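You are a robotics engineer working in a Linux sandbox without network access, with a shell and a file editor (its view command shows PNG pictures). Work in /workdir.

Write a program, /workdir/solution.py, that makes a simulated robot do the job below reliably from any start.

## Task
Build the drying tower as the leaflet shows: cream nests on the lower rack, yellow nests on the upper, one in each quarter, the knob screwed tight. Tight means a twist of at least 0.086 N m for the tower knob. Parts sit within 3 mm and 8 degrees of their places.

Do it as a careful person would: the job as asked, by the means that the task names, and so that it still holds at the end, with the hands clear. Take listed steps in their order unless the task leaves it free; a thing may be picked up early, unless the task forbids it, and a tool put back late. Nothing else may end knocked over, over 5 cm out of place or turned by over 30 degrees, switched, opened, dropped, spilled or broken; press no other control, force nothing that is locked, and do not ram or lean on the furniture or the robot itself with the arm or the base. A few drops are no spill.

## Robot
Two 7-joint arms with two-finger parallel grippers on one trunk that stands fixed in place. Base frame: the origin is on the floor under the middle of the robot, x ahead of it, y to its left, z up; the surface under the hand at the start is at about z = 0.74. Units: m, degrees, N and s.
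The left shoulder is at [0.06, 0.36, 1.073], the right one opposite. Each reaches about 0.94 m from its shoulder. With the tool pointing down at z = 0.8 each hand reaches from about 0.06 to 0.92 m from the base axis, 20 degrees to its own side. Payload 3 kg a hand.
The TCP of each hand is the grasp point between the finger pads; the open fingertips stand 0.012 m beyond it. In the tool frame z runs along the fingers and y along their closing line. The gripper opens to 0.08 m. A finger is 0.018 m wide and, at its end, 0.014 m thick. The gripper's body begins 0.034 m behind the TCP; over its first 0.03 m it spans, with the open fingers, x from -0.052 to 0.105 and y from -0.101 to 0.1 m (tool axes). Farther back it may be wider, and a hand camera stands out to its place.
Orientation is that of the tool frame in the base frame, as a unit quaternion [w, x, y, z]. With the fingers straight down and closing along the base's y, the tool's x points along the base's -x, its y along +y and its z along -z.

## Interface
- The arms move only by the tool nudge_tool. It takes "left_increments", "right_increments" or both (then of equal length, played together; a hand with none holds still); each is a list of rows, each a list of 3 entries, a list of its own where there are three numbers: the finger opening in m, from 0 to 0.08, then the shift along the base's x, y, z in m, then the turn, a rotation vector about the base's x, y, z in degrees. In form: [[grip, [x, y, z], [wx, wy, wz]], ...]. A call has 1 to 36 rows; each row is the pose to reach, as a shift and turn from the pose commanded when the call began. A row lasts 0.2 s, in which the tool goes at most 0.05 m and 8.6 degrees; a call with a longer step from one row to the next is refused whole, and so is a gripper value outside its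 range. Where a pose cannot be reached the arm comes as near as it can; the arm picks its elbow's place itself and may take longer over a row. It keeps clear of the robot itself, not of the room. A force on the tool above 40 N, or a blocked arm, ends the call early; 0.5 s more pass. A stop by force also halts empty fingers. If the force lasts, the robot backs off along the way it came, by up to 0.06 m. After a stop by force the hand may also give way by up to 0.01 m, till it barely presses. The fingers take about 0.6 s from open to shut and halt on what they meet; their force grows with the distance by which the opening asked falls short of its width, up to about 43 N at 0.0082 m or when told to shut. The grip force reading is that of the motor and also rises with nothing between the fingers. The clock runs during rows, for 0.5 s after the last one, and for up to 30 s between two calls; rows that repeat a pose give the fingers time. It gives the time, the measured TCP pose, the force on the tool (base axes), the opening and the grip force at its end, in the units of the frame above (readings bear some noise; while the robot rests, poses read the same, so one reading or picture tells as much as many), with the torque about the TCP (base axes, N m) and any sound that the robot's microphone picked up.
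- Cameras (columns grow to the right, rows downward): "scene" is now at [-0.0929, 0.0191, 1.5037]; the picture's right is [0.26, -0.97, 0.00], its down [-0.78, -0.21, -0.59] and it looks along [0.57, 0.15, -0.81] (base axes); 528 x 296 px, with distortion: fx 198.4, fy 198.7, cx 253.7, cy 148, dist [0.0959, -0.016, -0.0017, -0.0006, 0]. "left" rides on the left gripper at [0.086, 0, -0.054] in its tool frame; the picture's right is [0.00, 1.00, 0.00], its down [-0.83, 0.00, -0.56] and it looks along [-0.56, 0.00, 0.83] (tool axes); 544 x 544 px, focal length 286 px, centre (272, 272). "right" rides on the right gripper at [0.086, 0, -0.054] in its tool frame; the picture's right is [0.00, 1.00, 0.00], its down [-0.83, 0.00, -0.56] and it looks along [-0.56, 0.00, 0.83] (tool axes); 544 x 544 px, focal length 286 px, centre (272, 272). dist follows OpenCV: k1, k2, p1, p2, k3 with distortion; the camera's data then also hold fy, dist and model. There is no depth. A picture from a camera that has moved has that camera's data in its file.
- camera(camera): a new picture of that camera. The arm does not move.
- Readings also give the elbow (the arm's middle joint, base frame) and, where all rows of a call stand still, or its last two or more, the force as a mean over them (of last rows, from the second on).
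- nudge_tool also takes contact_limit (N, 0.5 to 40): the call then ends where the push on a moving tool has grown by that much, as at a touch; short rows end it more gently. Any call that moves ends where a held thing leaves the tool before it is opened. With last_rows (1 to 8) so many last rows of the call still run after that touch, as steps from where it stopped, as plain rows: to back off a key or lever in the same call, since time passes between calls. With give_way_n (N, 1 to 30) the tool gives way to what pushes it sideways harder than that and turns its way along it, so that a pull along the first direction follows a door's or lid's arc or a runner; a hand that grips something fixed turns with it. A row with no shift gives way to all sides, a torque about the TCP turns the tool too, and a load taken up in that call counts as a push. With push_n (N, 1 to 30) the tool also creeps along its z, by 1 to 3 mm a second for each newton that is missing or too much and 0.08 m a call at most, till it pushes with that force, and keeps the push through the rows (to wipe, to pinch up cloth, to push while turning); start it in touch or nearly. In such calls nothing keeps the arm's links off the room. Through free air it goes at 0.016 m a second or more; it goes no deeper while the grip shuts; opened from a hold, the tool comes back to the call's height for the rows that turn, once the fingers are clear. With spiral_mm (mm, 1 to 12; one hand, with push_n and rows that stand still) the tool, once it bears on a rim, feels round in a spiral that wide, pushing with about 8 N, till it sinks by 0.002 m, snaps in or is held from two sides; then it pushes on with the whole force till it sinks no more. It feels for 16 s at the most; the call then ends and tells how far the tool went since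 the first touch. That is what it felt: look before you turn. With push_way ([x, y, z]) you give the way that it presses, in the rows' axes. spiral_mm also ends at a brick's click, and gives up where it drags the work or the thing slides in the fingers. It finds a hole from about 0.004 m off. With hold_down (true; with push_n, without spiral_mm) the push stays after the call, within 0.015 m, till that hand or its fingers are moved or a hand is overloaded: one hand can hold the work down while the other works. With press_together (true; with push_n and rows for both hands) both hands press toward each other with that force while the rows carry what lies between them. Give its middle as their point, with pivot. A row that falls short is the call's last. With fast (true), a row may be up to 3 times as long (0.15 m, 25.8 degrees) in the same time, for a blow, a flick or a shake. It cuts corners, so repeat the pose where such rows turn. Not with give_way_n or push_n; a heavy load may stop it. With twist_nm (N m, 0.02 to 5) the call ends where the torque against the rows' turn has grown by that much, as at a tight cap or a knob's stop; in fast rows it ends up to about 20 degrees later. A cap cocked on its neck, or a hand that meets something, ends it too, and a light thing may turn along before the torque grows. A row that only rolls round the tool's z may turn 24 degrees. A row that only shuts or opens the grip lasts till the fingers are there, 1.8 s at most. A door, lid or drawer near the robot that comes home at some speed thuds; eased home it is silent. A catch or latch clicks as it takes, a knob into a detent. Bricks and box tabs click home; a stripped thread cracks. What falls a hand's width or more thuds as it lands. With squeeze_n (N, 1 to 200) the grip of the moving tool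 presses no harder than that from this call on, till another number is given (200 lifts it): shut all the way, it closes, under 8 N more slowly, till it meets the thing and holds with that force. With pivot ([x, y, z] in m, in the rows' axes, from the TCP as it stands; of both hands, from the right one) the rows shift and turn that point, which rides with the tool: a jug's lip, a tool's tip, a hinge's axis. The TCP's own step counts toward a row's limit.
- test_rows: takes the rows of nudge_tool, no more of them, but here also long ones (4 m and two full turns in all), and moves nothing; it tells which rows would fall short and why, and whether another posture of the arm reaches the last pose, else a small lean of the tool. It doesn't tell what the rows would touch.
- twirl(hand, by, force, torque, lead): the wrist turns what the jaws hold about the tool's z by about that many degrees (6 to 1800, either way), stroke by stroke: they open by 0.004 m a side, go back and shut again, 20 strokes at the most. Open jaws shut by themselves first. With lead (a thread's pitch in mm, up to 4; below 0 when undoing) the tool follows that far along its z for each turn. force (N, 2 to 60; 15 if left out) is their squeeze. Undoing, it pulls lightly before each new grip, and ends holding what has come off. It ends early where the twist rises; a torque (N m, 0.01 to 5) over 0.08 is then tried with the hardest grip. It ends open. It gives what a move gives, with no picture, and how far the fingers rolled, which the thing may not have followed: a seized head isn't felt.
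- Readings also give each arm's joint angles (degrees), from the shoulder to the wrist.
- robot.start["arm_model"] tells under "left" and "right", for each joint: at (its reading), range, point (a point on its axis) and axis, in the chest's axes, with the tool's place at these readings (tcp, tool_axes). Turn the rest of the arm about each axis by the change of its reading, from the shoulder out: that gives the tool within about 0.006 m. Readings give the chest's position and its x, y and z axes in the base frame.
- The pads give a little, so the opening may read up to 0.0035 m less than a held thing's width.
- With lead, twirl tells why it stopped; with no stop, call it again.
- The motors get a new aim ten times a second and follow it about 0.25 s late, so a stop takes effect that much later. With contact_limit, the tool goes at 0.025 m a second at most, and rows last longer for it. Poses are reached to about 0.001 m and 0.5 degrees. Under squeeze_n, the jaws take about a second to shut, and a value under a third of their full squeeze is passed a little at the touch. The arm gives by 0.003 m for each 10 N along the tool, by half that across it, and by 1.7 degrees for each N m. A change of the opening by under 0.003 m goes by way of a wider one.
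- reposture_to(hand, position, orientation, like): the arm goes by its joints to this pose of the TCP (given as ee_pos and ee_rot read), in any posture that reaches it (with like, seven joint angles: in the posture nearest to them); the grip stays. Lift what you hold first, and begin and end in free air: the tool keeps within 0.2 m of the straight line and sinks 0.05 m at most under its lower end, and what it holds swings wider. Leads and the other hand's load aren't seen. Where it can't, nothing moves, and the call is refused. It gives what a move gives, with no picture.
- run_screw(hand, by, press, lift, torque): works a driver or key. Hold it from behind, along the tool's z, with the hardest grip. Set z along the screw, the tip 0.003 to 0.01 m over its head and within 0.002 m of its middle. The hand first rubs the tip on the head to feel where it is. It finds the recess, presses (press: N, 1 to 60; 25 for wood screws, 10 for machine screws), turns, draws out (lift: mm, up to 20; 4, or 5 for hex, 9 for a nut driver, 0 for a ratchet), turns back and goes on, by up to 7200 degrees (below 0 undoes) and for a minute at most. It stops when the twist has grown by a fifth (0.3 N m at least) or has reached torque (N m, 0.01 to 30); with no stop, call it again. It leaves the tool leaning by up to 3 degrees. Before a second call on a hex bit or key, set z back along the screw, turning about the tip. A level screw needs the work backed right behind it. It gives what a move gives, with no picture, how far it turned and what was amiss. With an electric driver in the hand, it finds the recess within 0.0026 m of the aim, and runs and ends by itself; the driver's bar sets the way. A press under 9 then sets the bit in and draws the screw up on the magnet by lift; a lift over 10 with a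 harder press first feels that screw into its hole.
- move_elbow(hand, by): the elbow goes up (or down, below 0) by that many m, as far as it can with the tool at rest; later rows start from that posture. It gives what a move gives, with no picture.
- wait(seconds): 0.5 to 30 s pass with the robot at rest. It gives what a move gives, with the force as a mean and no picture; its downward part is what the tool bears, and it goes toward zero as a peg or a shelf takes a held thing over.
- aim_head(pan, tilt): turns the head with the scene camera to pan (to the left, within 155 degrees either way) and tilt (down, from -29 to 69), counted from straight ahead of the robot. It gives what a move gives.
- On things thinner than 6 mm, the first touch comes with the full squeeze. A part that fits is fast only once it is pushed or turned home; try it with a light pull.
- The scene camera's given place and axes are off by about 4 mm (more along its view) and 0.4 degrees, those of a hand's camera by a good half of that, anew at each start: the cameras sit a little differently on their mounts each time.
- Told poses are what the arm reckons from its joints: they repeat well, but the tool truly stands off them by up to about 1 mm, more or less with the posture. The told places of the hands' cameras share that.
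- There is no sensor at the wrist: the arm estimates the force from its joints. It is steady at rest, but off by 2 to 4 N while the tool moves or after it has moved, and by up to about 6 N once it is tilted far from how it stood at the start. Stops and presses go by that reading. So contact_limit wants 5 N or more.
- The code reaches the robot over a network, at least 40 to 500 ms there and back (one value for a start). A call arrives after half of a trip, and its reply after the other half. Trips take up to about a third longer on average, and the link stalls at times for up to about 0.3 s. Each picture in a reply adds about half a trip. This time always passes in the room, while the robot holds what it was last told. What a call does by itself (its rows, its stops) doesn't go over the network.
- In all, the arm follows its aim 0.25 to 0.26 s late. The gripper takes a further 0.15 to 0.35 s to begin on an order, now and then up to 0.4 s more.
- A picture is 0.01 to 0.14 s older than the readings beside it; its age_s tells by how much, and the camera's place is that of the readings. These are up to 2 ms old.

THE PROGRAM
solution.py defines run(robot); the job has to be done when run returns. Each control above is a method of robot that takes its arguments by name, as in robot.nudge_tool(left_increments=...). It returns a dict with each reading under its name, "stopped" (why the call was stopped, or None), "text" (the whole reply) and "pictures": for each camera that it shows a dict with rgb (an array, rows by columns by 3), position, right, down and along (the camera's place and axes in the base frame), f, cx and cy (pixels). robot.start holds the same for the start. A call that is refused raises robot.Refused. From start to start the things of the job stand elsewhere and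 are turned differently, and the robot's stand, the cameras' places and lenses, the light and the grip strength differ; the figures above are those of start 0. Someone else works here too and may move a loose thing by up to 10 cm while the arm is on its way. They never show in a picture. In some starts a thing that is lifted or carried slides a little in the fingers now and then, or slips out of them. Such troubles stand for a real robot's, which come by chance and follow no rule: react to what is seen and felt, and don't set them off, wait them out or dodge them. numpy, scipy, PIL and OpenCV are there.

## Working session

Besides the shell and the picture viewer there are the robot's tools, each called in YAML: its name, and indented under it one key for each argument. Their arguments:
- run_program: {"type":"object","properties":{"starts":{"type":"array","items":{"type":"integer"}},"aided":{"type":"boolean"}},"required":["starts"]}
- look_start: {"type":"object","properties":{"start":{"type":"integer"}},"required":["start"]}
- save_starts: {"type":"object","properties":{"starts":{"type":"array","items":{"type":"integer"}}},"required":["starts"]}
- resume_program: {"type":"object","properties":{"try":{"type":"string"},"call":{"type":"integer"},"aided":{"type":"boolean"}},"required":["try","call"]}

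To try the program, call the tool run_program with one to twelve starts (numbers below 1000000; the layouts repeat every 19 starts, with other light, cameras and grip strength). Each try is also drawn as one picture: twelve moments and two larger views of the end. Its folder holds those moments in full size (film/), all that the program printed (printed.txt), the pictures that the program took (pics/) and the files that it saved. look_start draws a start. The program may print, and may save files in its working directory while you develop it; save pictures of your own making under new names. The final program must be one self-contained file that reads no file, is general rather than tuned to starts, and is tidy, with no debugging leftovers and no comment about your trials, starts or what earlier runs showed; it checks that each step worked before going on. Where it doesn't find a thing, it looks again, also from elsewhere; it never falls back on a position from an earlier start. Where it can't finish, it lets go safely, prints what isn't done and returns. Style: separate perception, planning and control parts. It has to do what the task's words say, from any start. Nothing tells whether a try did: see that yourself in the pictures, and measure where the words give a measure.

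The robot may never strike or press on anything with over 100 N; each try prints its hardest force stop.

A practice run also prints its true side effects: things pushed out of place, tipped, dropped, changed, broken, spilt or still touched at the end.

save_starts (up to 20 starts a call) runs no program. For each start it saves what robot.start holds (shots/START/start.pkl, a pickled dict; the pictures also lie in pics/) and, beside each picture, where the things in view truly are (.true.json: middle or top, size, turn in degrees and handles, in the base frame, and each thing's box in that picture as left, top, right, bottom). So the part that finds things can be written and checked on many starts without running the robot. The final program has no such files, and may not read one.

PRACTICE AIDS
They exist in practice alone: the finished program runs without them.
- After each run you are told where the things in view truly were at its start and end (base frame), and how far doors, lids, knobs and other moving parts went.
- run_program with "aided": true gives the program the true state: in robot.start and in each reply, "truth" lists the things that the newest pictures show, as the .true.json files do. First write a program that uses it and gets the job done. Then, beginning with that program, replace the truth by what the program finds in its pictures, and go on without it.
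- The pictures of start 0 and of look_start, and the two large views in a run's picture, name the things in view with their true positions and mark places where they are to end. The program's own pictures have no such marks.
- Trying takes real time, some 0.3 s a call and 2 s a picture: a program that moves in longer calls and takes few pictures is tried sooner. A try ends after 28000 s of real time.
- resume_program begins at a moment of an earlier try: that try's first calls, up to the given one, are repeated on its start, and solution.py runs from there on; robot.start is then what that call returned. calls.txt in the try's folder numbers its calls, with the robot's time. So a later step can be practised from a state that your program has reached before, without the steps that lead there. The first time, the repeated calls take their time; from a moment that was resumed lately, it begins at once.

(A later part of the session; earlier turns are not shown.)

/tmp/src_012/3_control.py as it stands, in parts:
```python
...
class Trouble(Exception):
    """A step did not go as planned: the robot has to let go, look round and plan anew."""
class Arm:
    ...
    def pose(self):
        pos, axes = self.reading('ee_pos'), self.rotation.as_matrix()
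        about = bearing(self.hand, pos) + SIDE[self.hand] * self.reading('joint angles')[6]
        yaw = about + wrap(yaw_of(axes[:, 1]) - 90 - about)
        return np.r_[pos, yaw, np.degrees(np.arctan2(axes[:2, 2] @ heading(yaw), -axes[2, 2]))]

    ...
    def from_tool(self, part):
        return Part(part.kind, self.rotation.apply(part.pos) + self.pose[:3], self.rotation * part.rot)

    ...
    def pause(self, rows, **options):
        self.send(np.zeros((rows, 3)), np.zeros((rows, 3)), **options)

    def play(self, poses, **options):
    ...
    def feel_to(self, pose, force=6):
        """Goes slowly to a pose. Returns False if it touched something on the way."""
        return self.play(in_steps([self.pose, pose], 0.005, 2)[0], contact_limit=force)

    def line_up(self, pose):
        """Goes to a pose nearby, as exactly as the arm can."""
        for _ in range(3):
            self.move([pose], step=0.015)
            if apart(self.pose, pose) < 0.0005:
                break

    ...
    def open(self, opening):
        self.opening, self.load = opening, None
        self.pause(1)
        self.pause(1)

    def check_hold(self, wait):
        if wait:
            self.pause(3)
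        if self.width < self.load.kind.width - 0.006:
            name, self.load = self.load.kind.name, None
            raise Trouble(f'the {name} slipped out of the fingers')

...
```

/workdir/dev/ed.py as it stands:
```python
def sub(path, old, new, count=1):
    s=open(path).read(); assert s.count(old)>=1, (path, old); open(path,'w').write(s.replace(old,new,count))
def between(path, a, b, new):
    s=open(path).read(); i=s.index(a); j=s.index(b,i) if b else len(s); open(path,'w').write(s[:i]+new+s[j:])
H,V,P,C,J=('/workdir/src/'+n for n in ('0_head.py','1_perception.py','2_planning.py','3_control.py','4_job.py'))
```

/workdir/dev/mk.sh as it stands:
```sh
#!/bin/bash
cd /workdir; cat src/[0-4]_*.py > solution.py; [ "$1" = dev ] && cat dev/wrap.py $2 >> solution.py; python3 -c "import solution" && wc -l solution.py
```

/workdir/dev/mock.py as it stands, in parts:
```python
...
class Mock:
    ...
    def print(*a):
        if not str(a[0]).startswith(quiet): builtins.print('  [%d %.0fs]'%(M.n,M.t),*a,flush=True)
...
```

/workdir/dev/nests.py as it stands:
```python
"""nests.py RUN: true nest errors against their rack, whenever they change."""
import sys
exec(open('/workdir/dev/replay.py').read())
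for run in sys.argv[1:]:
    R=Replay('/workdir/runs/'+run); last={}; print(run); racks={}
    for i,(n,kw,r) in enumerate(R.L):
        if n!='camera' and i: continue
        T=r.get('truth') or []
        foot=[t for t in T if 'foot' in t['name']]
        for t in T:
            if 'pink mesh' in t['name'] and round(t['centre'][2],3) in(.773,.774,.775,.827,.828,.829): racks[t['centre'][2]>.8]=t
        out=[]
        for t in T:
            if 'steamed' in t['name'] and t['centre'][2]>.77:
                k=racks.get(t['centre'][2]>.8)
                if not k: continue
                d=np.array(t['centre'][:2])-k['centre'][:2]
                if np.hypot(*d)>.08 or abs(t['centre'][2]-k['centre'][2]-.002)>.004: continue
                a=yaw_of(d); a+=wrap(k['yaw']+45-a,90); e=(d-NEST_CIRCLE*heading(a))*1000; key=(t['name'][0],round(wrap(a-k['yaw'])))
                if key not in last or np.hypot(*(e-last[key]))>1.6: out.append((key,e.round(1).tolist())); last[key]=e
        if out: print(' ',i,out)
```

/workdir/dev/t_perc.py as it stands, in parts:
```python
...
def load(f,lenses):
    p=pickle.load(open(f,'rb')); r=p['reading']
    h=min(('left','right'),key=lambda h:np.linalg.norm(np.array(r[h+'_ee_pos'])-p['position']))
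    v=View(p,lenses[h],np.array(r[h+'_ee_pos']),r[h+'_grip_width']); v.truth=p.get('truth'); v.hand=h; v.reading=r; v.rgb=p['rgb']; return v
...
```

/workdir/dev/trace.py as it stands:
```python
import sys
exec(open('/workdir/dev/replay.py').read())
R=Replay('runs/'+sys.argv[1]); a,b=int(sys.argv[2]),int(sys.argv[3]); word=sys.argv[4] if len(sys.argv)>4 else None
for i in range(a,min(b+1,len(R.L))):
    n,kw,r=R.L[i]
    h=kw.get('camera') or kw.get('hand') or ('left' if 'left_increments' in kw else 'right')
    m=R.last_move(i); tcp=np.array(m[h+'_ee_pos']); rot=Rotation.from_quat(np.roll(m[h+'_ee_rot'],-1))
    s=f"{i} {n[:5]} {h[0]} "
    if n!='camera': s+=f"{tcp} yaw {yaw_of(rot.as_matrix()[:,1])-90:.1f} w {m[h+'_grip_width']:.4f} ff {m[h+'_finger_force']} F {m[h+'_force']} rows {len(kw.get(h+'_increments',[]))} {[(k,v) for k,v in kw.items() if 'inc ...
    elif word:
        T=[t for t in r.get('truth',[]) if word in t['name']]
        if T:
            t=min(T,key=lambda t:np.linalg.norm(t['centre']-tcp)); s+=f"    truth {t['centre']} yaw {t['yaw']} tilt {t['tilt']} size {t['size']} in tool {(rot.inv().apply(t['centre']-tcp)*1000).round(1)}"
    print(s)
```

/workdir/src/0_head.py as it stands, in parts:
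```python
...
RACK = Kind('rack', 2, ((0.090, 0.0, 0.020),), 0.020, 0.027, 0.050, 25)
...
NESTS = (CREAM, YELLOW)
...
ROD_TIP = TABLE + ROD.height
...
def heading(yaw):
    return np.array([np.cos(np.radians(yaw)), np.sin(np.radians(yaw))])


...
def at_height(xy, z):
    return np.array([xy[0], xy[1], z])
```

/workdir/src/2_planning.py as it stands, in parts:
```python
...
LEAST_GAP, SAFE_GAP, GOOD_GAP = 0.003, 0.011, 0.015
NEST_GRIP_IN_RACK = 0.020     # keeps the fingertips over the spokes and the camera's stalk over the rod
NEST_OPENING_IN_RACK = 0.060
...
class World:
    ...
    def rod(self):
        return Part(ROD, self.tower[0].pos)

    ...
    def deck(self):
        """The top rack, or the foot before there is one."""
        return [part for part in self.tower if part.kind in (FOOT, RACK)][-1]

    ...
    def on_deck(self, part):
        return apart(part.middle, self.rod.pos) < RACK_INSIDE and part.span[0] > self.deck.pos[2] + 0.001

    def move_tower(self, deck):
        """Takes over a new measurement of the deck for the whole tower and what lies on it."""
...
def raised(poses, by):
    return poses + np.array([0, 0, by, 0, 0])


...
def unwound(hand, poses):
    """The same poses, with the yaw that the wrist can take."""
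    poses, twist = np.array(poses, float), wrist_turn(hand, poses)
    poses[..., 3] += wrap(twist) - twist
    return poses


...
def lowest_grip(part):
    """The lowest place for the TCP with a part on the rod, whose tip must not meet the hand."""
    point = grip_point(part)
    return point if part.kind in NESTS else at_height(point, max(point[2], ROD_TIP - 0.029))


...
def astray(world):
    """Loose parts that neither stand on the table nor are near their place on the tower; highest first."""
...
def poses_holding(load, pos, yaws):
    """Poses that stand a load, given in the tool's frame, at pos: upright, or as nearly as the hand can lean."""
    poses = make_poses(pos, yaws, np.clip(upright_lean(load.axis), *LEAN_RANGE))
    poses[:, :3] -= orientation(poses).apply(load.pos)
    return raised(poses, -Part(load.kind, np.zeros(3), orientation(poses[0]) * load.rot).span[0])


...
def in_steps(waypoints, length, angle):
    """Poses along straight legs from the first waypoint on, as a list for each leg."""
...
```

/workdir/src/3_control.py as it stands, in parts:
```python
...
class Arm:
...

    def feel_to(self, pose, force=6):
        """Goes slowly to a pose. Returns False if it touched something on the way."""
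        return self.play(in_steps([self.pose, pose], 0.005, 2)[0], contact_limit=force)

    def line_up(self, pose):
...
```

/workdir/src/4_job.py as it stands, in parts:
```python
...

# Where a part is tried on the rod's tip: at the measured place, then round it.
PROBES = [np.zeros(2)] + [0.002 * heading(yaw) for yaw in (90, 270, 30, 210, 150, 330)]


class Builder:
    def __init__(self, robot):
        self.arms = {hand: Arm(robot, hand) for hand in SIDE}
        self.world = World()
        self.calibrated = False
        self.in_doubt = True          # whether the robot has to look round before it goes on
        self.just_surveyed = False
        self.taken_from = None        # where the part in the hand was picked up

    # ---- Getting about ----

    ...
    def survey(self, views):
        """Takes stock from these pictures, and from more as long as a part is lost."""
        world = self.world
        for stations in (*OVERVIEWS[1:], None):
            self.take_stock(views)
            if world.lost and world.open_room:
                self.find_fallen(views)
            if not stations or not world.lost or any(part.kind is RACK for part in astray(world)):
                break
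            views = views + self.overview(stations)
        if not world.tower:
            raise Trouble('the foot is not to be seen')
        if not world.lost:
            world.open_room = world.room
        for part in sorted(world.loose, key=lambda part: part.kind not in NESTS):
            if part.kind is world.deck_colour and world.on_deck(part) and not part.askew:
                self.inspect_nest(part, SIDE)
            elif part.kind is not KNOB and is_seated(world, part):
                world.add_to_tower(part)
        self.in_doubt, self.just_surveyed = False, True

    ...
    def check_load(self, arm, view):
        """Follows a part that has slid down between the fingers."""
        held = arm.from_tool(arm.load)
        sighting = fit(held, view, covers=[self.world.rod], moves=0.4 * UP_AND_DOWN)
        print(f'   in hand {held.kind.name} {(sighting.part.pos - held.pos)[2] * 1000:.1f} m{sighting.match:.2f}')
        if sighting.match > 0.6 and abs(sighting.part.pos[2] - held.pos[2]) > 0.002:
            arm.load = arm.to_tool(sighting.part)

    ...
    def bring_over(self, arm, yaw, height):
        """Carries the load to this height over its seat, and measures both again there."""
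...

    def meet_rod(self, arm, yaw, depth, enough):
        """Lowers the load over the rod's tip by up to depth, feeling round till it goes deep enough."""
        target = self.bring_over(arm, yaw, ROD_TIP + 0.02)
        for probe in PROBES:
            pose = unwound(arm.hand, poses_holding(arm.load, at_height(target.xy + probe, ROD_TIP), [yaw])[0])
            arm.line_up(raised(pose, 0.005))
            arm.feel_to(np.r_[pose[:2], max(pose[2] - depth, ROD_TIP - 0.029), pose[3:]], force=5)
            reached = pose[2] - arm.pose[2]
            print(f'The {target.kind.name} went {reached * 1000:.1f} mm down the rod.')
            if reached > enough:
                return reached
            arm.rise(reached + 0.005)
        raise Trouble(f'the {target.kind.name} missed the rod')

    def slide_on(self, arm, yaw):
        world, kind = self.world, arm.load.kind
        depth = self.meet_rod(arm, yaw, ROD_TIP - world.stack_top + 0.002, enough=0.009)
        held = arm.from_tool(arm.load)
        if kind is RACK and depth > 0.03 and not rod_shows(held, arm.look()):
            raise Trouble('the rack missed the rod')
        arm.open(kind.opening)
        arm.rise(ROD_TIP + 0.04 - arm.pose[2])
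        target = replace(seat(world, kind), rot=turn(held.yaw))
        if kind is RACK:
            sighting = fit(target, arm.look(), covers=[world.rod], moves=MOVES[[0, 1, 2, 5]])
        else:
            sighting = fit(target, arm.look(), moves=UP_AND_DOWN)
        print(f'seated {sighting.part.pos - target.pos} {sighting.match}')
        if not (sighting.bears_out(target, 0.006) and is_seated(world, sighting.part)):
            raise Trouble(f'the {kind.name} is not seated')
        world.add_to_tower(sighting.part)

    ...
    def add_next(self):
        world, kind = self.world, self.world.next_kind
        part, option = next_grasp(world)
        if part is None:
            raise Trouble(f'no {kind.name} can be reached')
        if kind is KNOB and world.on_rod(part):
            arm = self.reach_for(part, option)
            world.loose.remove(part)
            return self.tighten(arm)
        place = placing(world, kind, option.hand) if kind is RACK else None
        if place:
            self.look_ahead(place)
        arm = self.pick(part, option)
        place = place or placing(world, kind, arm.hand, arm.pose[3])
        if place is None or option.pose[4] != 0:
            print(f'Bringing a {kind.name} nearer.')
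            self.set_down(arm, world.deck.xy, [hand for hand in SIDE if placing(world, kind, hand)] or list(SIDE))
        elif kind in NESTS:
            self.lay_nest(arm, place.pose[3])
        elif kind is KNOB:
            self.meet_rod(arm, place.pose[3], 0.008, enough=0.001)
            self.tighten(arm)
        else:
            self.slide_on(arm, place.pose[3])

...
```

```bash
cd /workdir && cat > /tmp/e.py <<'EOF'
exec(open('/workdir/dev/ed.py').read())
sub(C,'''    def feel_to(self, pose, force=6):
        """Goes slowly to a pose. Returns False if it touched something on the way."""
        return self.play(in_steps([self.pose, pose], 0.005, 2)[0], contact_limit=force)
''','''    def feel_to(self, pose, force=6, step=0.005):
        """Goes slowly to a pose. Returns False if it touched something on the way."""
        return self.play(in_steps([self.pose, pose], step, 2)[0], contact_limit=force)

    def feel_round(self):
        """Rubs the load on what it has met till its hole slips over it."""
        self.pause(3, push_n=5, spiral_mm=4)
        self.check_hold(wait=True)
''')
between(J,"\n# Where a part is tried on the rod's tip","\n\nclass Builder","")
between(J,'    def meet_rod(','        held = arm.from_tool(arm.load)\n        if kind is RACK and depth','''    def meet_rod(self, arm, yaw, lead_in):
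        """Gets the load's hole over the rod's tip, by lead_in if it can. Returns how far it is on."""
        world = self.world
        target = self.bring_over(arm, yaw, ROD_TIP + 0.02)
        touch = unwound(arm.hand, poses_holding(arm.load, at_height(target.xy, ROD_TIP), [yaw])[0])
        arm.line_up(raised(touch, 0.004))
        arm.feel_to(raised(touch, -lead_in - 0.002), force=5, step=0.0015)
        print(f'The {target.kind.name} went {(touch[2] - arm.pose[2]) * 1000:.1f} mm down the rod.')
        if arm.pose[2] > touch[2] - lead_in:
            arm.feel_round()
            world.move_tower(replace(world.deck, pos=at_height(arm.from_tool(arm.load).xy, world.deck.pos[2])))
            print(f'The {target.kind.name} went {(touch[2] - arm.pose[2]) * 1000:.1f} mm down the rod after the spiral, {(arm.pose - touch)[:2] * 1000}.')
        return touch[2] - arm.pose[2]

    def slide_on(self, arm, yaw):
        world, kind = self.world, arm.load.kind
        if self.meet_rod(arm, yaw, lead_in=0.007) < 0.007:
            raise Trouble(f'the {kind.name} missed the rod')
        way = min(arm.from_tool(arm.load).pos[2] - world.stack_top + 0.002, arm.pose[2] - LOWEST_OVER_ROD)
        arm.feel_to(raised(arm.pose, -way), force=5)
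''')
sub(J,"        if kind is RACK and depth > 0.03 and not rod_shows","        if kind is RACK and held.pos[2] < ROD_TIP - 0.03 and not rod_shows")
sub(J,'''            self.meet_rod(arm, place.pose[3], 0.008, enough=0.001)
''','''            if self.meet_rod(arm, place.pose[3], lead_in=0.004) < 0.001:
                raise Trouble('the knob missed the rod')
''')
sub(P,'''NEST_GRIP_IN_RACK = 0.020 ''','''LOWEST_OVER_ROD = ROD_TIP - 0.029      # any lower, and the rod's tip would meet the hand
NEST_GRIP_IN_RACK = 0.020 ''')
sub(P,'''    """The lowest place for the TCP with a part on the rod, whose tip must not meet the hand."""''','''    """The lowest place for the TCP with a part on the tower."""''')
sub(P,"max(point[2], ROD_TIP - 0.029)","max(point[2], LOWEST_OVER_ROD)")
sub(J,'''        for part in sorted(world.loose, key=lambda part: part.kind not in NESTS):
            if part.kind is world.deck_colour and world.on_deck(part) and not part.askew:
''','''        deck_clear = not any(world.on_deck(part) for part in astray(world))
        for part in sorted(world.loose, key=lambda part: part.kind not in NESTS):
            if part.kind is world.deck_colour and world.on_deck(part) and deck_clear:
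''')
EOF
python3 /tmp/e.py; sed -n '/def meet_rod/,/def tighten/p' src/4_job.py; sed -n 1,16p src/4_job.py
```

```text
    def meet_rod(self, arm, yaw, lead_in):
        """Gets the load's hole over the rod's tip, by lead_in if it can. Returns how far it is on."""
        world = self.world
        target = self.bring_over(arm, yaw, ROD_TIP + 0.02)
        touch = unwound(arm.hand, poses_holding(arm.load, at_height(target.xy, ROD_TIP), [yaw])[0])
        arm.line_up(raised(touch, 0.004))
        arm.feel_to(raised(touch, -lead_in - 0.002), force=5, step=0.0015)
        print(f'The {target.kind.name} went {(touch[2] - arm.pose[2]) * 1000:.1f} mm down the rod.')
        if arm.pose[2] > touch[2] - lead_in:
            arm.feel_round()
            world.move_tower(replace(world.deck, pos=at_height(arm.from_tool(arm.load).xy, world.deck.pos[2])))
            print(f'The {target.kind.name} went {(touch[2] - arm.pose[2]) * 1000:.1f} mm down the rod after the spiral, {(arm.pose - touch)[:2] * 1000}.')
        return touch[2] - arm.pose[2]

    def slide_on(self, arm, yaw):
        world, kind = self.world, arm.load.kind
        if self.meet_rod(arm, yaw, lead_in=0.007) < 0.007:
            raise Trouble(f'the {kind.name} missed the rod')
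        way = min(arm.from_tool(arm.load).pos[2] - world.stack_top + 0.002, arm.pose[2] - LOWEST_OVER_ROD)
        arm.feel_to(raised(arm.pose, -way), force=5)
        held = arm.from_tool(arm.load)
        if kind is RACK and held.pos[2] < ROD_TIP - 0.03 and not rod_shows(held, arm.look()):
            raise Trouble('the rack missed the rod')
        arm.open(kind.opening)
        arm.rise(ROD_TIP + 0.04 - arm.pose[2])
        target = replace(seat(world, kind), rot=turn(held.yaw))
        if kind is RACK:
            sighting = fit(target, arm.look(), covers=[world.rod], moves=MOVES[[0, 1, 2, 5]])
        else:
            sighting = fit(target, arm.look(), moves=UP_AND_DOWN)
        print(f'seated {sighting.part.pos - target.pos} {sighting.match}')
        if not (sighting.bears_out(target, 0.006) and is_seated(world, sighting.part)):
            raise Trouble(f'the {kind.name} is not seated')
        world.add_to_tower(sighting.part)

    def tighten(self, arm):
# ======================================================================================
# The job
# ======================================================================================

NEST_TOLERANCE = 0.0017
MAX_TROUBLES, MAX_STEPS = 5, 80

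# Rounds of places to look from, each as x, y toward the hand's own side, and yaw.
OVERVIEWS = (((0.38, 0.22, 0), (0.66, 0.22, 0)),
             ((0.52, 0.10, 0), (0.55, 0.30, -80), (0.62, 0.20, -160)),
             ((0.45, 0.34, 0), (0.55, 0.05, 70), (0.72, 0.10, 0)))


class Builder:
    def __init__(self, robot):
        self.arms = {hand: Arm(robot, hand) for hand in SIDE}
```

```bash
cd /workdir && cat > /tmp/x_off.py <<'EOF'
_bo = Builder.bring_over
def _bring(self, arm, yaw, height):
    t = _bo(self, arm, yaw, height)
    if t.kind not in NESTS:
        d = 0.0035 * heading(_STATE['n'] * 77.0); print('OFFSET', (d * 1000).round(1))
        t.pos = t.pos + np.r_[d, 0]
    return t
Builder.bring_over = _bring
EOF
dev/mk.sh dev /tmp/x_off.py; export OMP_NUM_THREADS=1 OPENBLAS_NUM_THREADS=1; python3 dev/mock.py 4 | cut -c1-200
```

```text
1842 solution.py
  [29 65s] Moving the foot to where both hands can work on it.
  [58 110s] The rack went 9.0 mm down the rod.
  [86 156s] A cream nest lies 0.0 mm from its place.
  [108 195s] A cream nest lies 0.6 mm from its place.
  [128 229s] A cream nest lies 0.6 mm from its place.
  [148 262s] A cream nest lies 1.0 mm from its place.
  [160 282s] The spacer went 9.0 mm down the rod.
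  [179 313s] The rack went 9.0 mm down the rod.
  [207 359s] A yellow nest lies 1.1 mm from its place.
  [229 400s] A yellow nest lies 0.4 mm from its place.
  [250 437s] A yellow nest lies 1.7 mm from its place.
  [272 479s] A yellow nest lies 1.0 mm from its place.
  [287 508s] The knob went 6.0 mm down the rod.
  [296 698s] The tower is built and its knob is tight.
4 13 ('nests max 1.6', [('foo', 0.74), ('rac', 0.818), ('rac', 0.764), ('spa', 0.784), ('kno', 0.838)]) 34s
```

run_program:
  starts: [4,21,28]
  aided: true

```text
start 4: the program ran to its end; ended at 800 s after 357 calls; force stops 0; side effects: none; picture: runs/015_start4/film.png
truly, at the start (base frame, m): tower foot middle [0.652, 0.088, 0.796], turned -60.0 degrees; pink mesh rack middle [0.421, 0.39, 0.75], turned -95.0 degrees; cream steamed nest middle [0.393, -0.087, 0.748], turned 61.0 degrees; cream steamed nest middle [0.479, 0.025, 0.748], turned -165.0 degrees; cream steamed nest middle [0.497, 0.101, 0.748], turned 90.0 degrees; cream steamed nest middle [0.566, -0.099, 0.748], turned -80.0 degrees; pink mesh rack middle [0.633, 0.355, 0.75], turned -72.0 degrees; yellow steamed nest middle [0.553, -0.185, 0.748], turned -111.0 degrees; yellow steamed nest middle [0.344, -0.192, 0.748], turned 132.0 degrees; yellow steamed nest middle [0.659, -0.135, 0.748], turned 27.0 degrees; yellow steamed nest middle [0.621, -0.268, 0.748], turned -32.0 degrees; bamboo spacer middle [0.392, 0.08, 0.757], turned 79.0 degrees; tower knob middle [0.334, 0.112, 0.757], turned 107.0 degrees; ribbed sleeve middle [0.55, 0.58, 0.759], turned -90.0 degrees; slotted ribbon die middle [0.44, 0.58, 0.747], turned -60.0 degrees; leaflet middle [0.869, 0.1, 0.873], turned -90.0 degrees
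truly, at the end (base frame, m): tower foot middle [0.62, 0.088, 0.796], turned -55.0 degrees; pink mesh rack middle [0.62, 0.089, 0.828], turned -84.0 degrees; cream steamed nest middle [0.586, 0.048, 0.776], turned 61.0 degrees; cream steamed nest middle [0.58, 0.121, 0.776], turned -90.0 degrees; pink mesh rack middle [0.62, 0.089, 0.774], turned -85.0 degrees; yellow steamed nest middle [0.66, 0.056, 0.83], turned -110.0 degrees; yellow steamed nest middle [0.588, 0.048, 0.83], turned 132.0 degrees; yellow steamed nest middle [0.578, 0.122, 0.83], turned 18.0 degrees; yellow steamed nest middle [0.653, 0.129, 0.83], turned 99.0 degrees; tower knob middle [0.62, 0.088, 0.855], turned 90.0 degrees; slotted ribbon die middle [0.44, 0.58, 0.747], turned -60.0 degrees; lid middle [0.638, -0.6, 0.888], turned -90.0 degrees; ribbed sleeve middle [0.55, 0.58, 0.759], turned -90.0 degrees; sample tin middle [0.638, -0.6, 0.84], turned -90.0 degrees; brass noodle die middle [0.4, 0.66, 0.747], turned -90.0 degrees; pipe barrel middle [0.62, 0.67, 0.792], turned -90.0 degrees
troubles 0 | [357 800s] The tower is built and its knob is tight. | cpu 30

start 21: the program ran to its end; ended at 948 s after 394 calls; force stops 0; side effects: none; picture: runs/015_start21/film.png
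truly, at the start (base frame, m): tower foot middle [0.652, -0.061, 0.796], turned 154.0 degrees; pink mesh rack middle [0.444, 0.195, 0.75], turned -79.0 degrees; cream steamed nest middle [0.349, -0.223, 0.748], turned 168.0 degrees; cream steamed nest middle [0.352, -0.118, 0.748], turned -172.0 degrees; cream steamed nest middle [0.433, -0.368, 0.748], turned 160.0 degrees; cream steamed nest middle [0.631, -0.21, 0.748], turned 153.0 degrees; pink mesh rack middle [0.668, 0.262, 0.75], turned 1.0 degrees; yellow steamed nest middle [0.468, -0.271, 0.748], turned -29.0 degrees; yellow steamed nest middle [0.352, -0.303, 0.748], turned 69.0 degrees; yellow steamed nest middle [0.425, -0.119, 0.748], turned 86.0 degrees; yellow steamed nest middle [0.507, -0.172, 0.748], turned -42.0 degrees; bamboo spacer middle [0.606, 0.139, 0.757], turned 178.0 degrees; tower knob middle [0.461, -0.051, 0.757], turned -55.0 degrees; ribbed sleeve middle [0.55, 0.43, 0.759], turned -90.0 degrees; slotted ribbon die middle [0.44, 0.43, 0.747], turned -60.0 degrees; pipe barrel middle [0.62, 0.52, 0.792], turned -90.0 degrees
truly, at the end (base frame, m): tower foot middle [0.653, -0.063, 0.796], turned 157.0 degrees; pink mesh rack middle [0.653, -0.063, 0.774], turned -87.0 degrees; cream steamed nest middle [0.618, -0.103, 0.776], turned -125.0 degrees; cream steamed nest middle [0.615, -0.029, 0.776], turned 171.0 degrees; cream steamed nest middle [0.69, -0.098, 0.776], turned 60.0 degrees; pink mesh rack middle [0.653, -0.063, 0.828], turned 3.0 degrees; yellow steamed nest middle [0.688, -0.023, 0.83], turned -31.0 degrees; yellow steamed nest middle [0.617, -0.103, 0.83], turned 7.0 degrees; yellow steamed nest middle [0.613, -0.028, 0.83], turned 125.0 degrees; yellow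 steamed nest middle [0.692, -0.097, 0.83], turned -143.0 degrees; tower knob middle [0.653, -0.063, 0.855], turned -72.0 degrees; slotted ribbon die middle [0.44, 0.43, 0.747], turned -60.0 degrees; brass noodle die middle [0.4, 0.51, 0.747], turned -90.0 degrees; ribbed sleeve middle [0.55, 0.43, 0.759], turned -90.0 degrees; lock ring middle [0.4, 0.6, 0.748], turned -90.0 degrees; pipe barrel middle [0.62, 0.52, 0.792], turned -90.0 degrees
troubles 1 | [394 948s] The tower is built and its knob is tight. | cpu 34

start 28: the program ran to its end; ended at 1062 s after 467 calls; force stops 5, the hardest at 62 N; side effects: none; picture: runs/015_start28/film.png
truly, at the start (base frame, m): tower foot middle [0.548, 0.047, 0.796], turned -95.0 degrees; pink mesh rack middle [0.414, 0.372, 0.75], turned -12.0 degrees; cream steamed nest middle [0.41, 0.019, 0.748], turned 159.0 degrees; cream steamed nest middle [0.684, -0.118, 0.748], turned 107.0 degrees; cream steamed nest middle [0.45, -0.242, 0.748], turned 160.0 degrees; cream steamed nest middle [0.73, -0.233, 0.748], turned 68.0 degrees; pink mesh rack middle [0.652, 0.284, 0.75], turned -91.0 degrees; yellow steamed nest middle [0.632, -0.211, 0.748], turned 3.0 degrees; yellow steamed nest middle [0.451, -0.089, 0.748], turned 15.0 degrees; yellow steamed nest middle [0.365, -0.238, 0.748], turned -97.0 degrees; yellow steamed nest middle [0.583, -0.083, 0.748], turned -168.0 degrees; bamboo spacer middle [0.518, 0.194, 0.757], turned 167.0 degrees; tower knob middle [0.391, 0.133, 0.757], turned 37.0 degrees; ribbed sleeve middle [0.55, 0.53, 0.759], turned -90.0 degrees; slotted ribbon die middle [0.44, 0.53, 0.747], turned -60.0 degrees; leaflet middle [0.869, 0.05, 0.873], turned -90.0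 degrees
truly, at the end (base frame, m): pink mesh rack middle [0.417, -0.07, 0.828], turned -82.0 degrees; cream steamed nest middle [0.374, -0.037, 0.776], turned -50.0 degrees; cream steamed nest middle [0.456, -0.101, 0.776], turned 60.0 degrees; cream steamed nest middle [0.384, -0.112, 0.776], turned -90.0 degrees; pink mesh rack middle [0.417, -0.07, 0.774], turned -173.0 degrees; yellow steamed nest middle [0.448, -0.03, 0.83], turned -74.0 degrees; yellow steamed nest middle [0.369, -0.039, 0.83], turned 79.0 degrees; yellow steamed nest middle [0.38, -0.103, 0.829], turned -178.0 degrees; yellow steamed nest middle [0.454, -0.1, 0.83], turned 66.0 degrees; tower knob middle [0.417, -0.07, 0.855], turned -59.0 degrees; slotted ribbon die middle [0.44, 0.53, 0.747], turned -60.0 degrees; brass noodle die middle [0.4, 0.61, 0.747], turned -90.0 degrees; ribbed sleeve middle [0.55, 0.53, 0.759], turned -90.0 degrees; lid middle [0.638, -0.65, 0.888], turned -90.0 degrees; sample tin middle [0.638, -0.65, 0.84], turned -90.0 degrees; lock ring middle [0.4, 0.7, 0.748], turned -90.0 degrees
troubles 8 | [467 1062s] Not done: knob. | cpu 52
```

```bash
cd /workdir; for s in 4 21 28; do echo == $s; grep -v "in hand\|force on the tool changed" runs/015_start$s/log.txt | cut -c1-170; done; python3 dev/nests.py 015_start{4,21,28} | cut -c1-200
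```

```text
== 4
[33 72s] stock [('rac', 0.422, 0.39, 0.74), ('rac', 0.634, 0.354, 0.74), ('cre', 0.393, -0.087, 0.74), ('cre', 0.497, 0.101, 0.74), ('cre', 0.478, 0.025, 0.74), ('cre', 0
[33 72s] Moving a cream nest aside.
[52 122s] Moving the foot to where both hands can work on it.
[81 165s] OFFSET [-1.6  3.1]
[85 172s] The rack went 2.6 mm down the rod.
[86 179s] STOPPED nudge_tool stopped in row 3 (left hand): it sank and bears again, or is held from two sides; the commanded pose is now the measured one
[87 180s] The rack went 54.2 mm down the rod after the spiral, [ 1.47492897 -2.50379806].
[93 185s] seated [-0.00037323 -0.00016729  0.00011333] 0.9900354146957397
[113 216s] A cream nest lies 0.4 mm from its place.
[134 250s] A cream nest lies 0.9 mm from its place.
[155 288s] A cream nest lies 0.7 mm from its place.
[180 335s] A cream nest lies 2.6 mm from its place.
[198 362s] A cream nest lies 1.2 mm from its place.
[210 384s] OFFSET [ 3.  -1.8]
[212 388s] The spacer went 9.5 mm down the rod.
[218 395s] seated [ 0.         0.        -0.0004355] 0.8044766187667847
[230 413s] OFFSET [1.2 3.3]
[234 419s] The rack went 2.3 mm down the rod.
[235 424s] STOPPED nudge_tool stopped in row 3 (left hand): it sank and bears again, or is held from two sides; the commanded pose is now the measured one
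[236 426s] The rack went 33.2 mm down the rod after the spiral, [-0.5423911  -2.33205495].
[243 432s] seated [ 2.10180107e-05 -5.44459223e-04  9.75257431e-05] 0.9925302267074585
[266 474s] A yellow nest lies 1.5 mm from its place.
[285 504s] A yellow nest lies 0.9 mm from its place.
[308 548s] A yellow nest lies 0.5 mm from its place.
[332 592s] A yellow nest lies 0.8 mm from its place.
[342 608s] OFFSET [2.1 2.8]
[345 613s] The knob went 2.2 mm down the rod.
[346 619s] STOPPED nudge_tool stopped in row 3 (right hand): it sank and bears again, or is held from two sides; the commanded pose is now the measured one
[347 620s] The knob went 8.0 mm down the rod after the spiral, [-0.90935841 -2.9867878 ].
[350 786s] STOPPED twirl the twist at the wrist rose to the torque asked for
[354 790s] seated 0.00020104806440379708 0.7388022541999817 True
[357 800s] The tower is built and its knob is tight.
== 21
[32 72s] stock [('rac', 0.445, 0.195, 0.74), ('rac', 0.668, 0.263, 0.74), ('cre', 0.432, -0.367, 0.74), ('cre', 0.63, -0.209, 0.74), ('cre', 0.352, -0.118, 0.74), ('cre',
[48 118s] OFFSET [-0.4  3.5]
[52 124s] The rack went 2.0 mm down the rod.
[53 133s] STOPPED nudge_tool stopped in row 3 (right hand): it sank and bears again, or is held from two sides; the commanded pose is now the measured one
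[54 134s] The rack went 53.9 mm down the rod after the spiral, [ 0.26257012 -3.61859893].
[60 140s] seated [-0.00041284  0.00026628  0.00069947] 0.9853769540786743
[78 170s] A cream nest lies 1.3 mm from its place.
[99 211s] A cream nest lies 1.2 mm from its place.
[116 240s] A cream nest lies 0.8 mm from its place.
[125 256s] Bringing a cream nest nearer.
[157 316s] A cream nest lies 1.4 mm from its place.
[170 342s] OFFSET [-2.2  2.7]
[173 347s] The spacer went 1.0 mm down the rod.
[175 357s] The spacer went 64.6 mm down the rod after the spiral, [ 2.93656908 -2.59981354].
[180 362s] seated [ 0.          0.         -0.00203988] 0.7224305868148804
[187 380s] Trouble: the rack is not where it was.
[199 404s] stock [('rac', 0.677, 0.179, 0.74), ('yel', 0.467, -0.27, 0.74), ('yel', 0.507, -0.172, 0.74), ('yel', 0.426, -0.119, 0.74), ('yel', 0.352, -0.302, 0.74), ('kn
[205 424s] A cream nest lies 1.5 mm from its place.
[211 440s] A cream nest lies 0.7 mm from its place.
[216 450s] A cream nest lies 1.4 mm from its place.
[222 466s] A cream nest lies 2.0 mm from its place.
[241 501s] A cream nest lies 0.5 mm from its place.
[255 529s] OFFSET [-3.4 -0.9]
[259 535s] The rack went 2.0 mm down the rod.
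[260 541s] STOPPED nudge_tool stopped in row 3 (left hand): it sank and bears again, or is held from two sides; the commanded pose is now the measured one
[261 542s] The rack went 33.2 mm down the rod after the spiral, [3.1237204  1.36265737].
[268 549s] seated [0.00018231 0.00023032 0.00046307] 0.9921053051948547
[289 589s] A yellow nest lies 1.1 mm from its place.
[311 627s] A yellow nest lies 0.5 mm from its place.
[328 656s] A yellow nest lies 0.2 mm from its place.
[338 678s] Bringing a yellow nest nearer.
[367 729s] A yellow nest lies 1.0 mm from its place.
[380 756s] OFFSET [-0.6  3.4]
[384 762s] The knob went -0.4 mm down the rod.
[385 766s] STOPPED nudge_tool stopped in row 3 (right hand): it sank and bears again, or is held from two sides; the commanded pose is now the measured one
[386 768s] The knob went 5.6 mm down the rod after the spiral, [ 0.94566511 -3.57610043].
[389 939s] STOPPED twirl the twist at the wrist rose to the torque asked for
[393 943s] seated 0.0001956286510961247 0.7495539784431458 True
[394 948s] The tower is built and its knob is tight.
== 28
[33 72s] stock [('rac', 0.651, 0.284, 0.74), ('rac', 0.414, 0.372, 0.74), ('cre', 0.731, -0.233, 0.74), ('cre', 0.685, -0.118, 0.74), ('cre', 0.451, -0.242, 0.74), ('cre'
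[47 113s] OFFSET [3.3 1.1]
[51 119s] The rack went 2.9 mm down the rod.
[52 127s] STOPPED nudge_tool stopped in row 3 (left hand): it sank and bears again, or is held from two sides; the commanded pose is now the measured one
[53 128s] The rack went 54.4 mm down the rod after the spiral, [-2.99205449 -0.6189386 ].
[59 133s] seated [-1.77316374e-05  1.25963306e-04  9.06822715e-04] 0.9912169575691223
[82 175s] A cream nest lies 1.3 mm from its place.
[103 210s] A cream nest lies 2.3 mm from its place.
[123 240s] A cream nest lies 0.3 mm from its place.
[142 273s] A cream nest lies 0.2 mm from its place.
[169 322s] A cream nest lies 1.5 mm from its place.
[180 340s] OFFSET [-3.5  0. ]
[182 344s] The spacer went 8.0 mm down the rod.
[188 349s] seated [ 0.          0.         -0.00139826] 0.6876182556152344
[188 349s] Moving a yellow nest aside.
[219 406s] OFFSET [ 1.9 -2.9]
[222 410s] The rack went 1.1 mm down the rod.
[223 418s] STOPPED nudge_tool stopped in row 3 (left hand): it sank and bears again, or is held from two sides; the commanded pose is now the measured one
[224 419s] The rack went 33.3 mm down the rod after the spiral, [-1.9114868   3.44158224].
[231 425s] seated [-0.00014402  0.00038948  0.00056282] 0.9885572195053101
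[254 465s] A yellow nest lies 2.7 mm from its place.
[272 491s] A yellow nest lies 0.7 mm from its place.
[291 521s] A yellow nest lies 0.8 mm from its place.
[310 557s] A yellow nest lies 0.7 mm from its place.
[331 594s] A yellow nest lies 1.8 mm from its place.
[353 635s] A yellow nest lies 0.1 mm from its place.
[363 650s] OFFSET [-2.2 -2.7]
[367 656s] The knob went -0.4 mm down the rod.
[369 674s] The knob went 6.9 mm down the rod after the spiral, [-2.40296515  1.1501528 ].
[372 840s] STOPPED twirl the twist at the wrist rose to the torque asked for
[376 843s] Trouble: the tower is not where it was.
[388 868s] stock [] ['knob']
[393 882s] fallen knob [0.539 0.055 0.865] (array([0.5405, 0.0468, 0.8582]), array([-0.72,  0.47,  0.51]))
[393 882s] Moving a knob aside.
[397 895s] Trouble: the hand touched something on its way to the knob.
[408 916s] stock [] ['knob']
[414 929s] fallen knob [0.536 0.054 0.86 ] (array([0.5393, 0.0495, 0.8553]), array([0., 0., 1.]))
[419 957s] STOPPED twirl the twist at the wrist rose to the torque asked for
[423 962s] Trouble: the tower is not where it was.
[434 982s] stock [] ['knob']
[441 999s] fallen knob [0.539 0.053 0.865] (array([0.5368, 0.0489, 0.8555]), array([0.45, 0.18, 0.88]))
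[441 999s] Moving a knob aside.
[453 1034s] STOPPED nudge_tool stopped in row 12 (left hand): the force on the tool passed its limit at 40 N (the readings are from after the stop); the commanded pose is
[454 1035s] Trouble: the left hand was stopped: None.
[455 1037s] STOPPED nudge_tool stopped in row 8 (left hand): the force on the tool passed its limit at 40 N (the readings are from after the stop); the commanded pose is 
[456 1038s] Trouble: the left hand was stopped: None.
[457 1040s] STOPPED nudge_tool stopped in row 6 (left hand): the force on the tool passed its limit at 40 N (the readings are from after the stop); the commanded pose is 
[458 1042s] Trouble: the left hand was stopped: None.
[459 1045s] STOPPED nudge_tool stopped in row 11 (left hand): the force on the tool passed its limit at 40 N (the readings are from after the stop); the commanded pose is
[460 1046s] Trouble: the left hand was stopped: None.
[461 1048s] STOPPED nudge_tool stopped in row 10 (left hand): the force on the tool passed its limit at 62 N (the readings are from after the stop); the commanded pose is
[462 1050s] Trouble: the knob slipped out of the fingers.
[467 1062s] Not done: knob.
015_start4
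  110 [(('c', 45), [-0.1, 0.1])]
  132 [(('c', -45), [-0.9, -0.9])]
  153 [(('c', 135), [-0.1, -1.1])]
  178 [(('c', -135), [-1.9, 0.9])]
  196 [(('c', -135), [0.1, -2.1])]
  264 [(('y', -135), [-0.2, 0.5])]
  285 [(('y', 45), [-0.8, 0.5])]
  306 [(('y', -45), [0.5, -0.2])]
  330 [(('y', 135), [-0.5, -0.8])]
015_start21
  78 [(('c', 135), [-0.1, 1.9])]
  97 [(('c', -135), [0.1, -1.1])]
  116 [(('c', 45), [-1.1, 0.1])]
  153 [(('c', -45), [0.1, -0.9])]
  241 [(('c', 135), [-0.1, -0.1])]
  287 [(('y', 45), [-1.1, 1.9])]
  307 [(('y', 135), [-0.9, -0.1])]
  328 [(('y', -45), [-0.1, 1.1])]
  365 [(('y', -135), [0.1, -0.9])]
015_start28
  78 [(('c', 135), [-1.0, -1.1])]
  101 [(('c', -135), [-0.9, -0.0])]
  121 [(('c', -135), [1.8, -1.4])]
  142 [(('c', 45), [0.2, -0.6])]
  167 [(('c', -45), [-0.6, -0.2])]
  252 [(('y', 45), [1.6, 0.2])]
  270 [(('y', 45), [-0.4, -0.8])]
  289 [(('y', 135), [-0.2, 0.6])]
  310 [(('y', -45), [-0.8, 0.4])]
  331 [(('y', -135), [-0.6, -1.2])]
  351 [(('y', -135), [0.4, 0.8])]
```

```bash
cd /workdir && python3 dev/trace.py 015_start28 360 378 "pink" | cut -c1-230; python3 dev/trace.py 015_start28 360 378 "foot" | grep camer| cut -c1-200; python3 dev/show.py /tmp/a.png 015_start28:363:rack 015_start28:376:rack 015_start28:393:knob 015_start28:414:knob
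```

```text
360 nudge l [0.3908 0.1324 0.7662] yaw -50.1 w 0.0331 ff 12.4 F [-2.0, -1.3, 0.0] rows 2 [] 
361 nudge l [0.391  0.1324 0.8161] yaw -50.1 w 0.0331 ff 11.9 F [-0.9, -1.0, -0.4] rows 6 [] 
362 nudge l [0.5483 0.0473 0.8966] yaw -50.1 w 0.0331 ff 11.9 F [-1.9, 0.9, 1.0] rows 12 [] 
363 camer l     truth [0.548, 0.047, 0.828] yaw -2.0 tilt 0 size [0.18, 0.18, 0.02] in tool [-0.3 -0.3 68.6]
364 nudge l [0.5455 0.0443 0.8819] yaw -49.9 w 0.0331 ff 11.8 F [-0.9, -1.0, -0.7] rows 4 [] 
365 nudge l [0.5464 0.0445 0.8812] yaw -49.9 w 0.0331 ff 11.7 F [-0.3, -0.7, -0.9] rows 3 [] 
366 nudge l [0.546  0.044  0.8776] yaw -50.1 w 0.0331 ff 11.9 F [-2.5, -0.1, 0.0] rows 7 [('contact_limit', 5)] stopped in row 4 (left hand): the force on the tool changed 
367 nudge l [0.5459 0.0443 0.8776] yaw -50.1 w 0.0331 ff 11.9 F [-2.1, 0.1, 0.0] rows 3 [] 
368 nudge l [0.5437 0.0457 0.8702] yaw -50.1 w 0.0331 ff 11.9 F [1.0, -3.6, 5.7] rows 3 [('push_n', 5), ('spiral_mm', 4)] 
369 nudge l [0.5436 0.0457 0.8703] yaw -50.1 w 0.0331 ff 12.1 F [0.7, -3.5, 5.6] rows 3 [] 
370 twirl l [0.5409 0.0486 0.8666] yaw -230.1 w 0.0511 ff 0.2 F [-1.2, -1.4, 1.0] rows 0 [('hand', 'left'), ('by', 1080), ('force', 15), ('torque', 0.14), ('lead', 1.25)] 
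371 twirl l [0.54   0.0497 0.8646] yaw -261.0 w 0.0511 ff 0.1 F [-2.0, -0.6, 1.1] rows 0 [('hand', 'left'), ('by', 1080), ('force', 15), ('torque', 0.14), ('lead', 1.25)] 
372 twirl l [0.5392 0.0491 0.8641] yaw -201.7 w 0.0511 ff 0.0 F [-1.8, -0.1, -0.4] rows 0 [('hand', 'left'), ('by', 1080), ('force', 15), ('torque', 0.14), ('lead', 1.25)] the twist at the wrist rose to the torque asked for
373 nudge l [0.5392 0.0491 0.8641] yaw -201.7 w 0.0544 ff 0.0 F [-1.6, 0.1, -0.2] rows 1 [] 
374 nudge l [0.5392 0.0491 0.8641] yaw -201.7 w 0.0544 ff 0.1 F [-1.6, -0.1, -0.6] rows 1 [] 
375 nudge l [0.5388 0.0493 0.9141] yaw -201.7 w 0.0544 ff 0.0 F [-2.0, 0.2, 0.6] rows 6 [] 
376 camer l     truth [0.539, 0.049, 0.828] yaw -22.0 tilt 0 size [0.18, 0.18, 0.02] in tool [-0.8  0.1 86.1]
377 nudge l [0.4797 0.0876 1.0602] yaw -201.7 w 0.0544 ff 0.2 F [-1.9, -0.9, 0.6] rows 10 [] 
378 repos l [0.5448 0.4814 1.0601] yaw 0.0 w 0.0544 ff 0.1 F [-2.2, 0.4, 0.6] rows 0 [('hand', 'left'), ('position', [0.545071250072666, 0.4812678125181665, 1.06]), ('orientation', [0.0, 0.0, 1.0, 0.0]), ('like', [-14.036243467926
363 camer l     truth [0.547, 0.047, 0.796] yaw -95.0 tilt 0 size [0.14, 0.14, 0.111] in tool [  0.2  -1.  100.6]
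376 camer l     truth [0.539, 0.05, 0.796] yaw -115.0 tilt 0 size [0.14, 0.14, 0.111] in tool [ -1.6  -0.9 118.1]
015_start28:363:rack left [0.5483 0.0473 0.8966] true [0.548 0.047 0.818] err [0.2 0.3 0. ] m0.89 s0.91 paint [-0.1  -0.31]
015_start28:376:rack left [0.5388 0.0493 0.9141] true [0.539 0.049 0.818] err [-0.  -0.2  0. ] m0.81 s0.98 paint [-0.1  -0.31]
015_start28:393:knob left [0.5391 0.0548 0.9272] true [0.539 0.05  0.838] err [-0.9 -1.2  0. ] m0.92 s1.00 paint [-0.1  -0.31]
015_start28:414:knob right [0.5368 0.0547 0.922 ] true [0.539 0.05  0.838] err [ 0.3 -0.6  0. ] m0.95 s1.00 paint [-0.17 -0.27]
```

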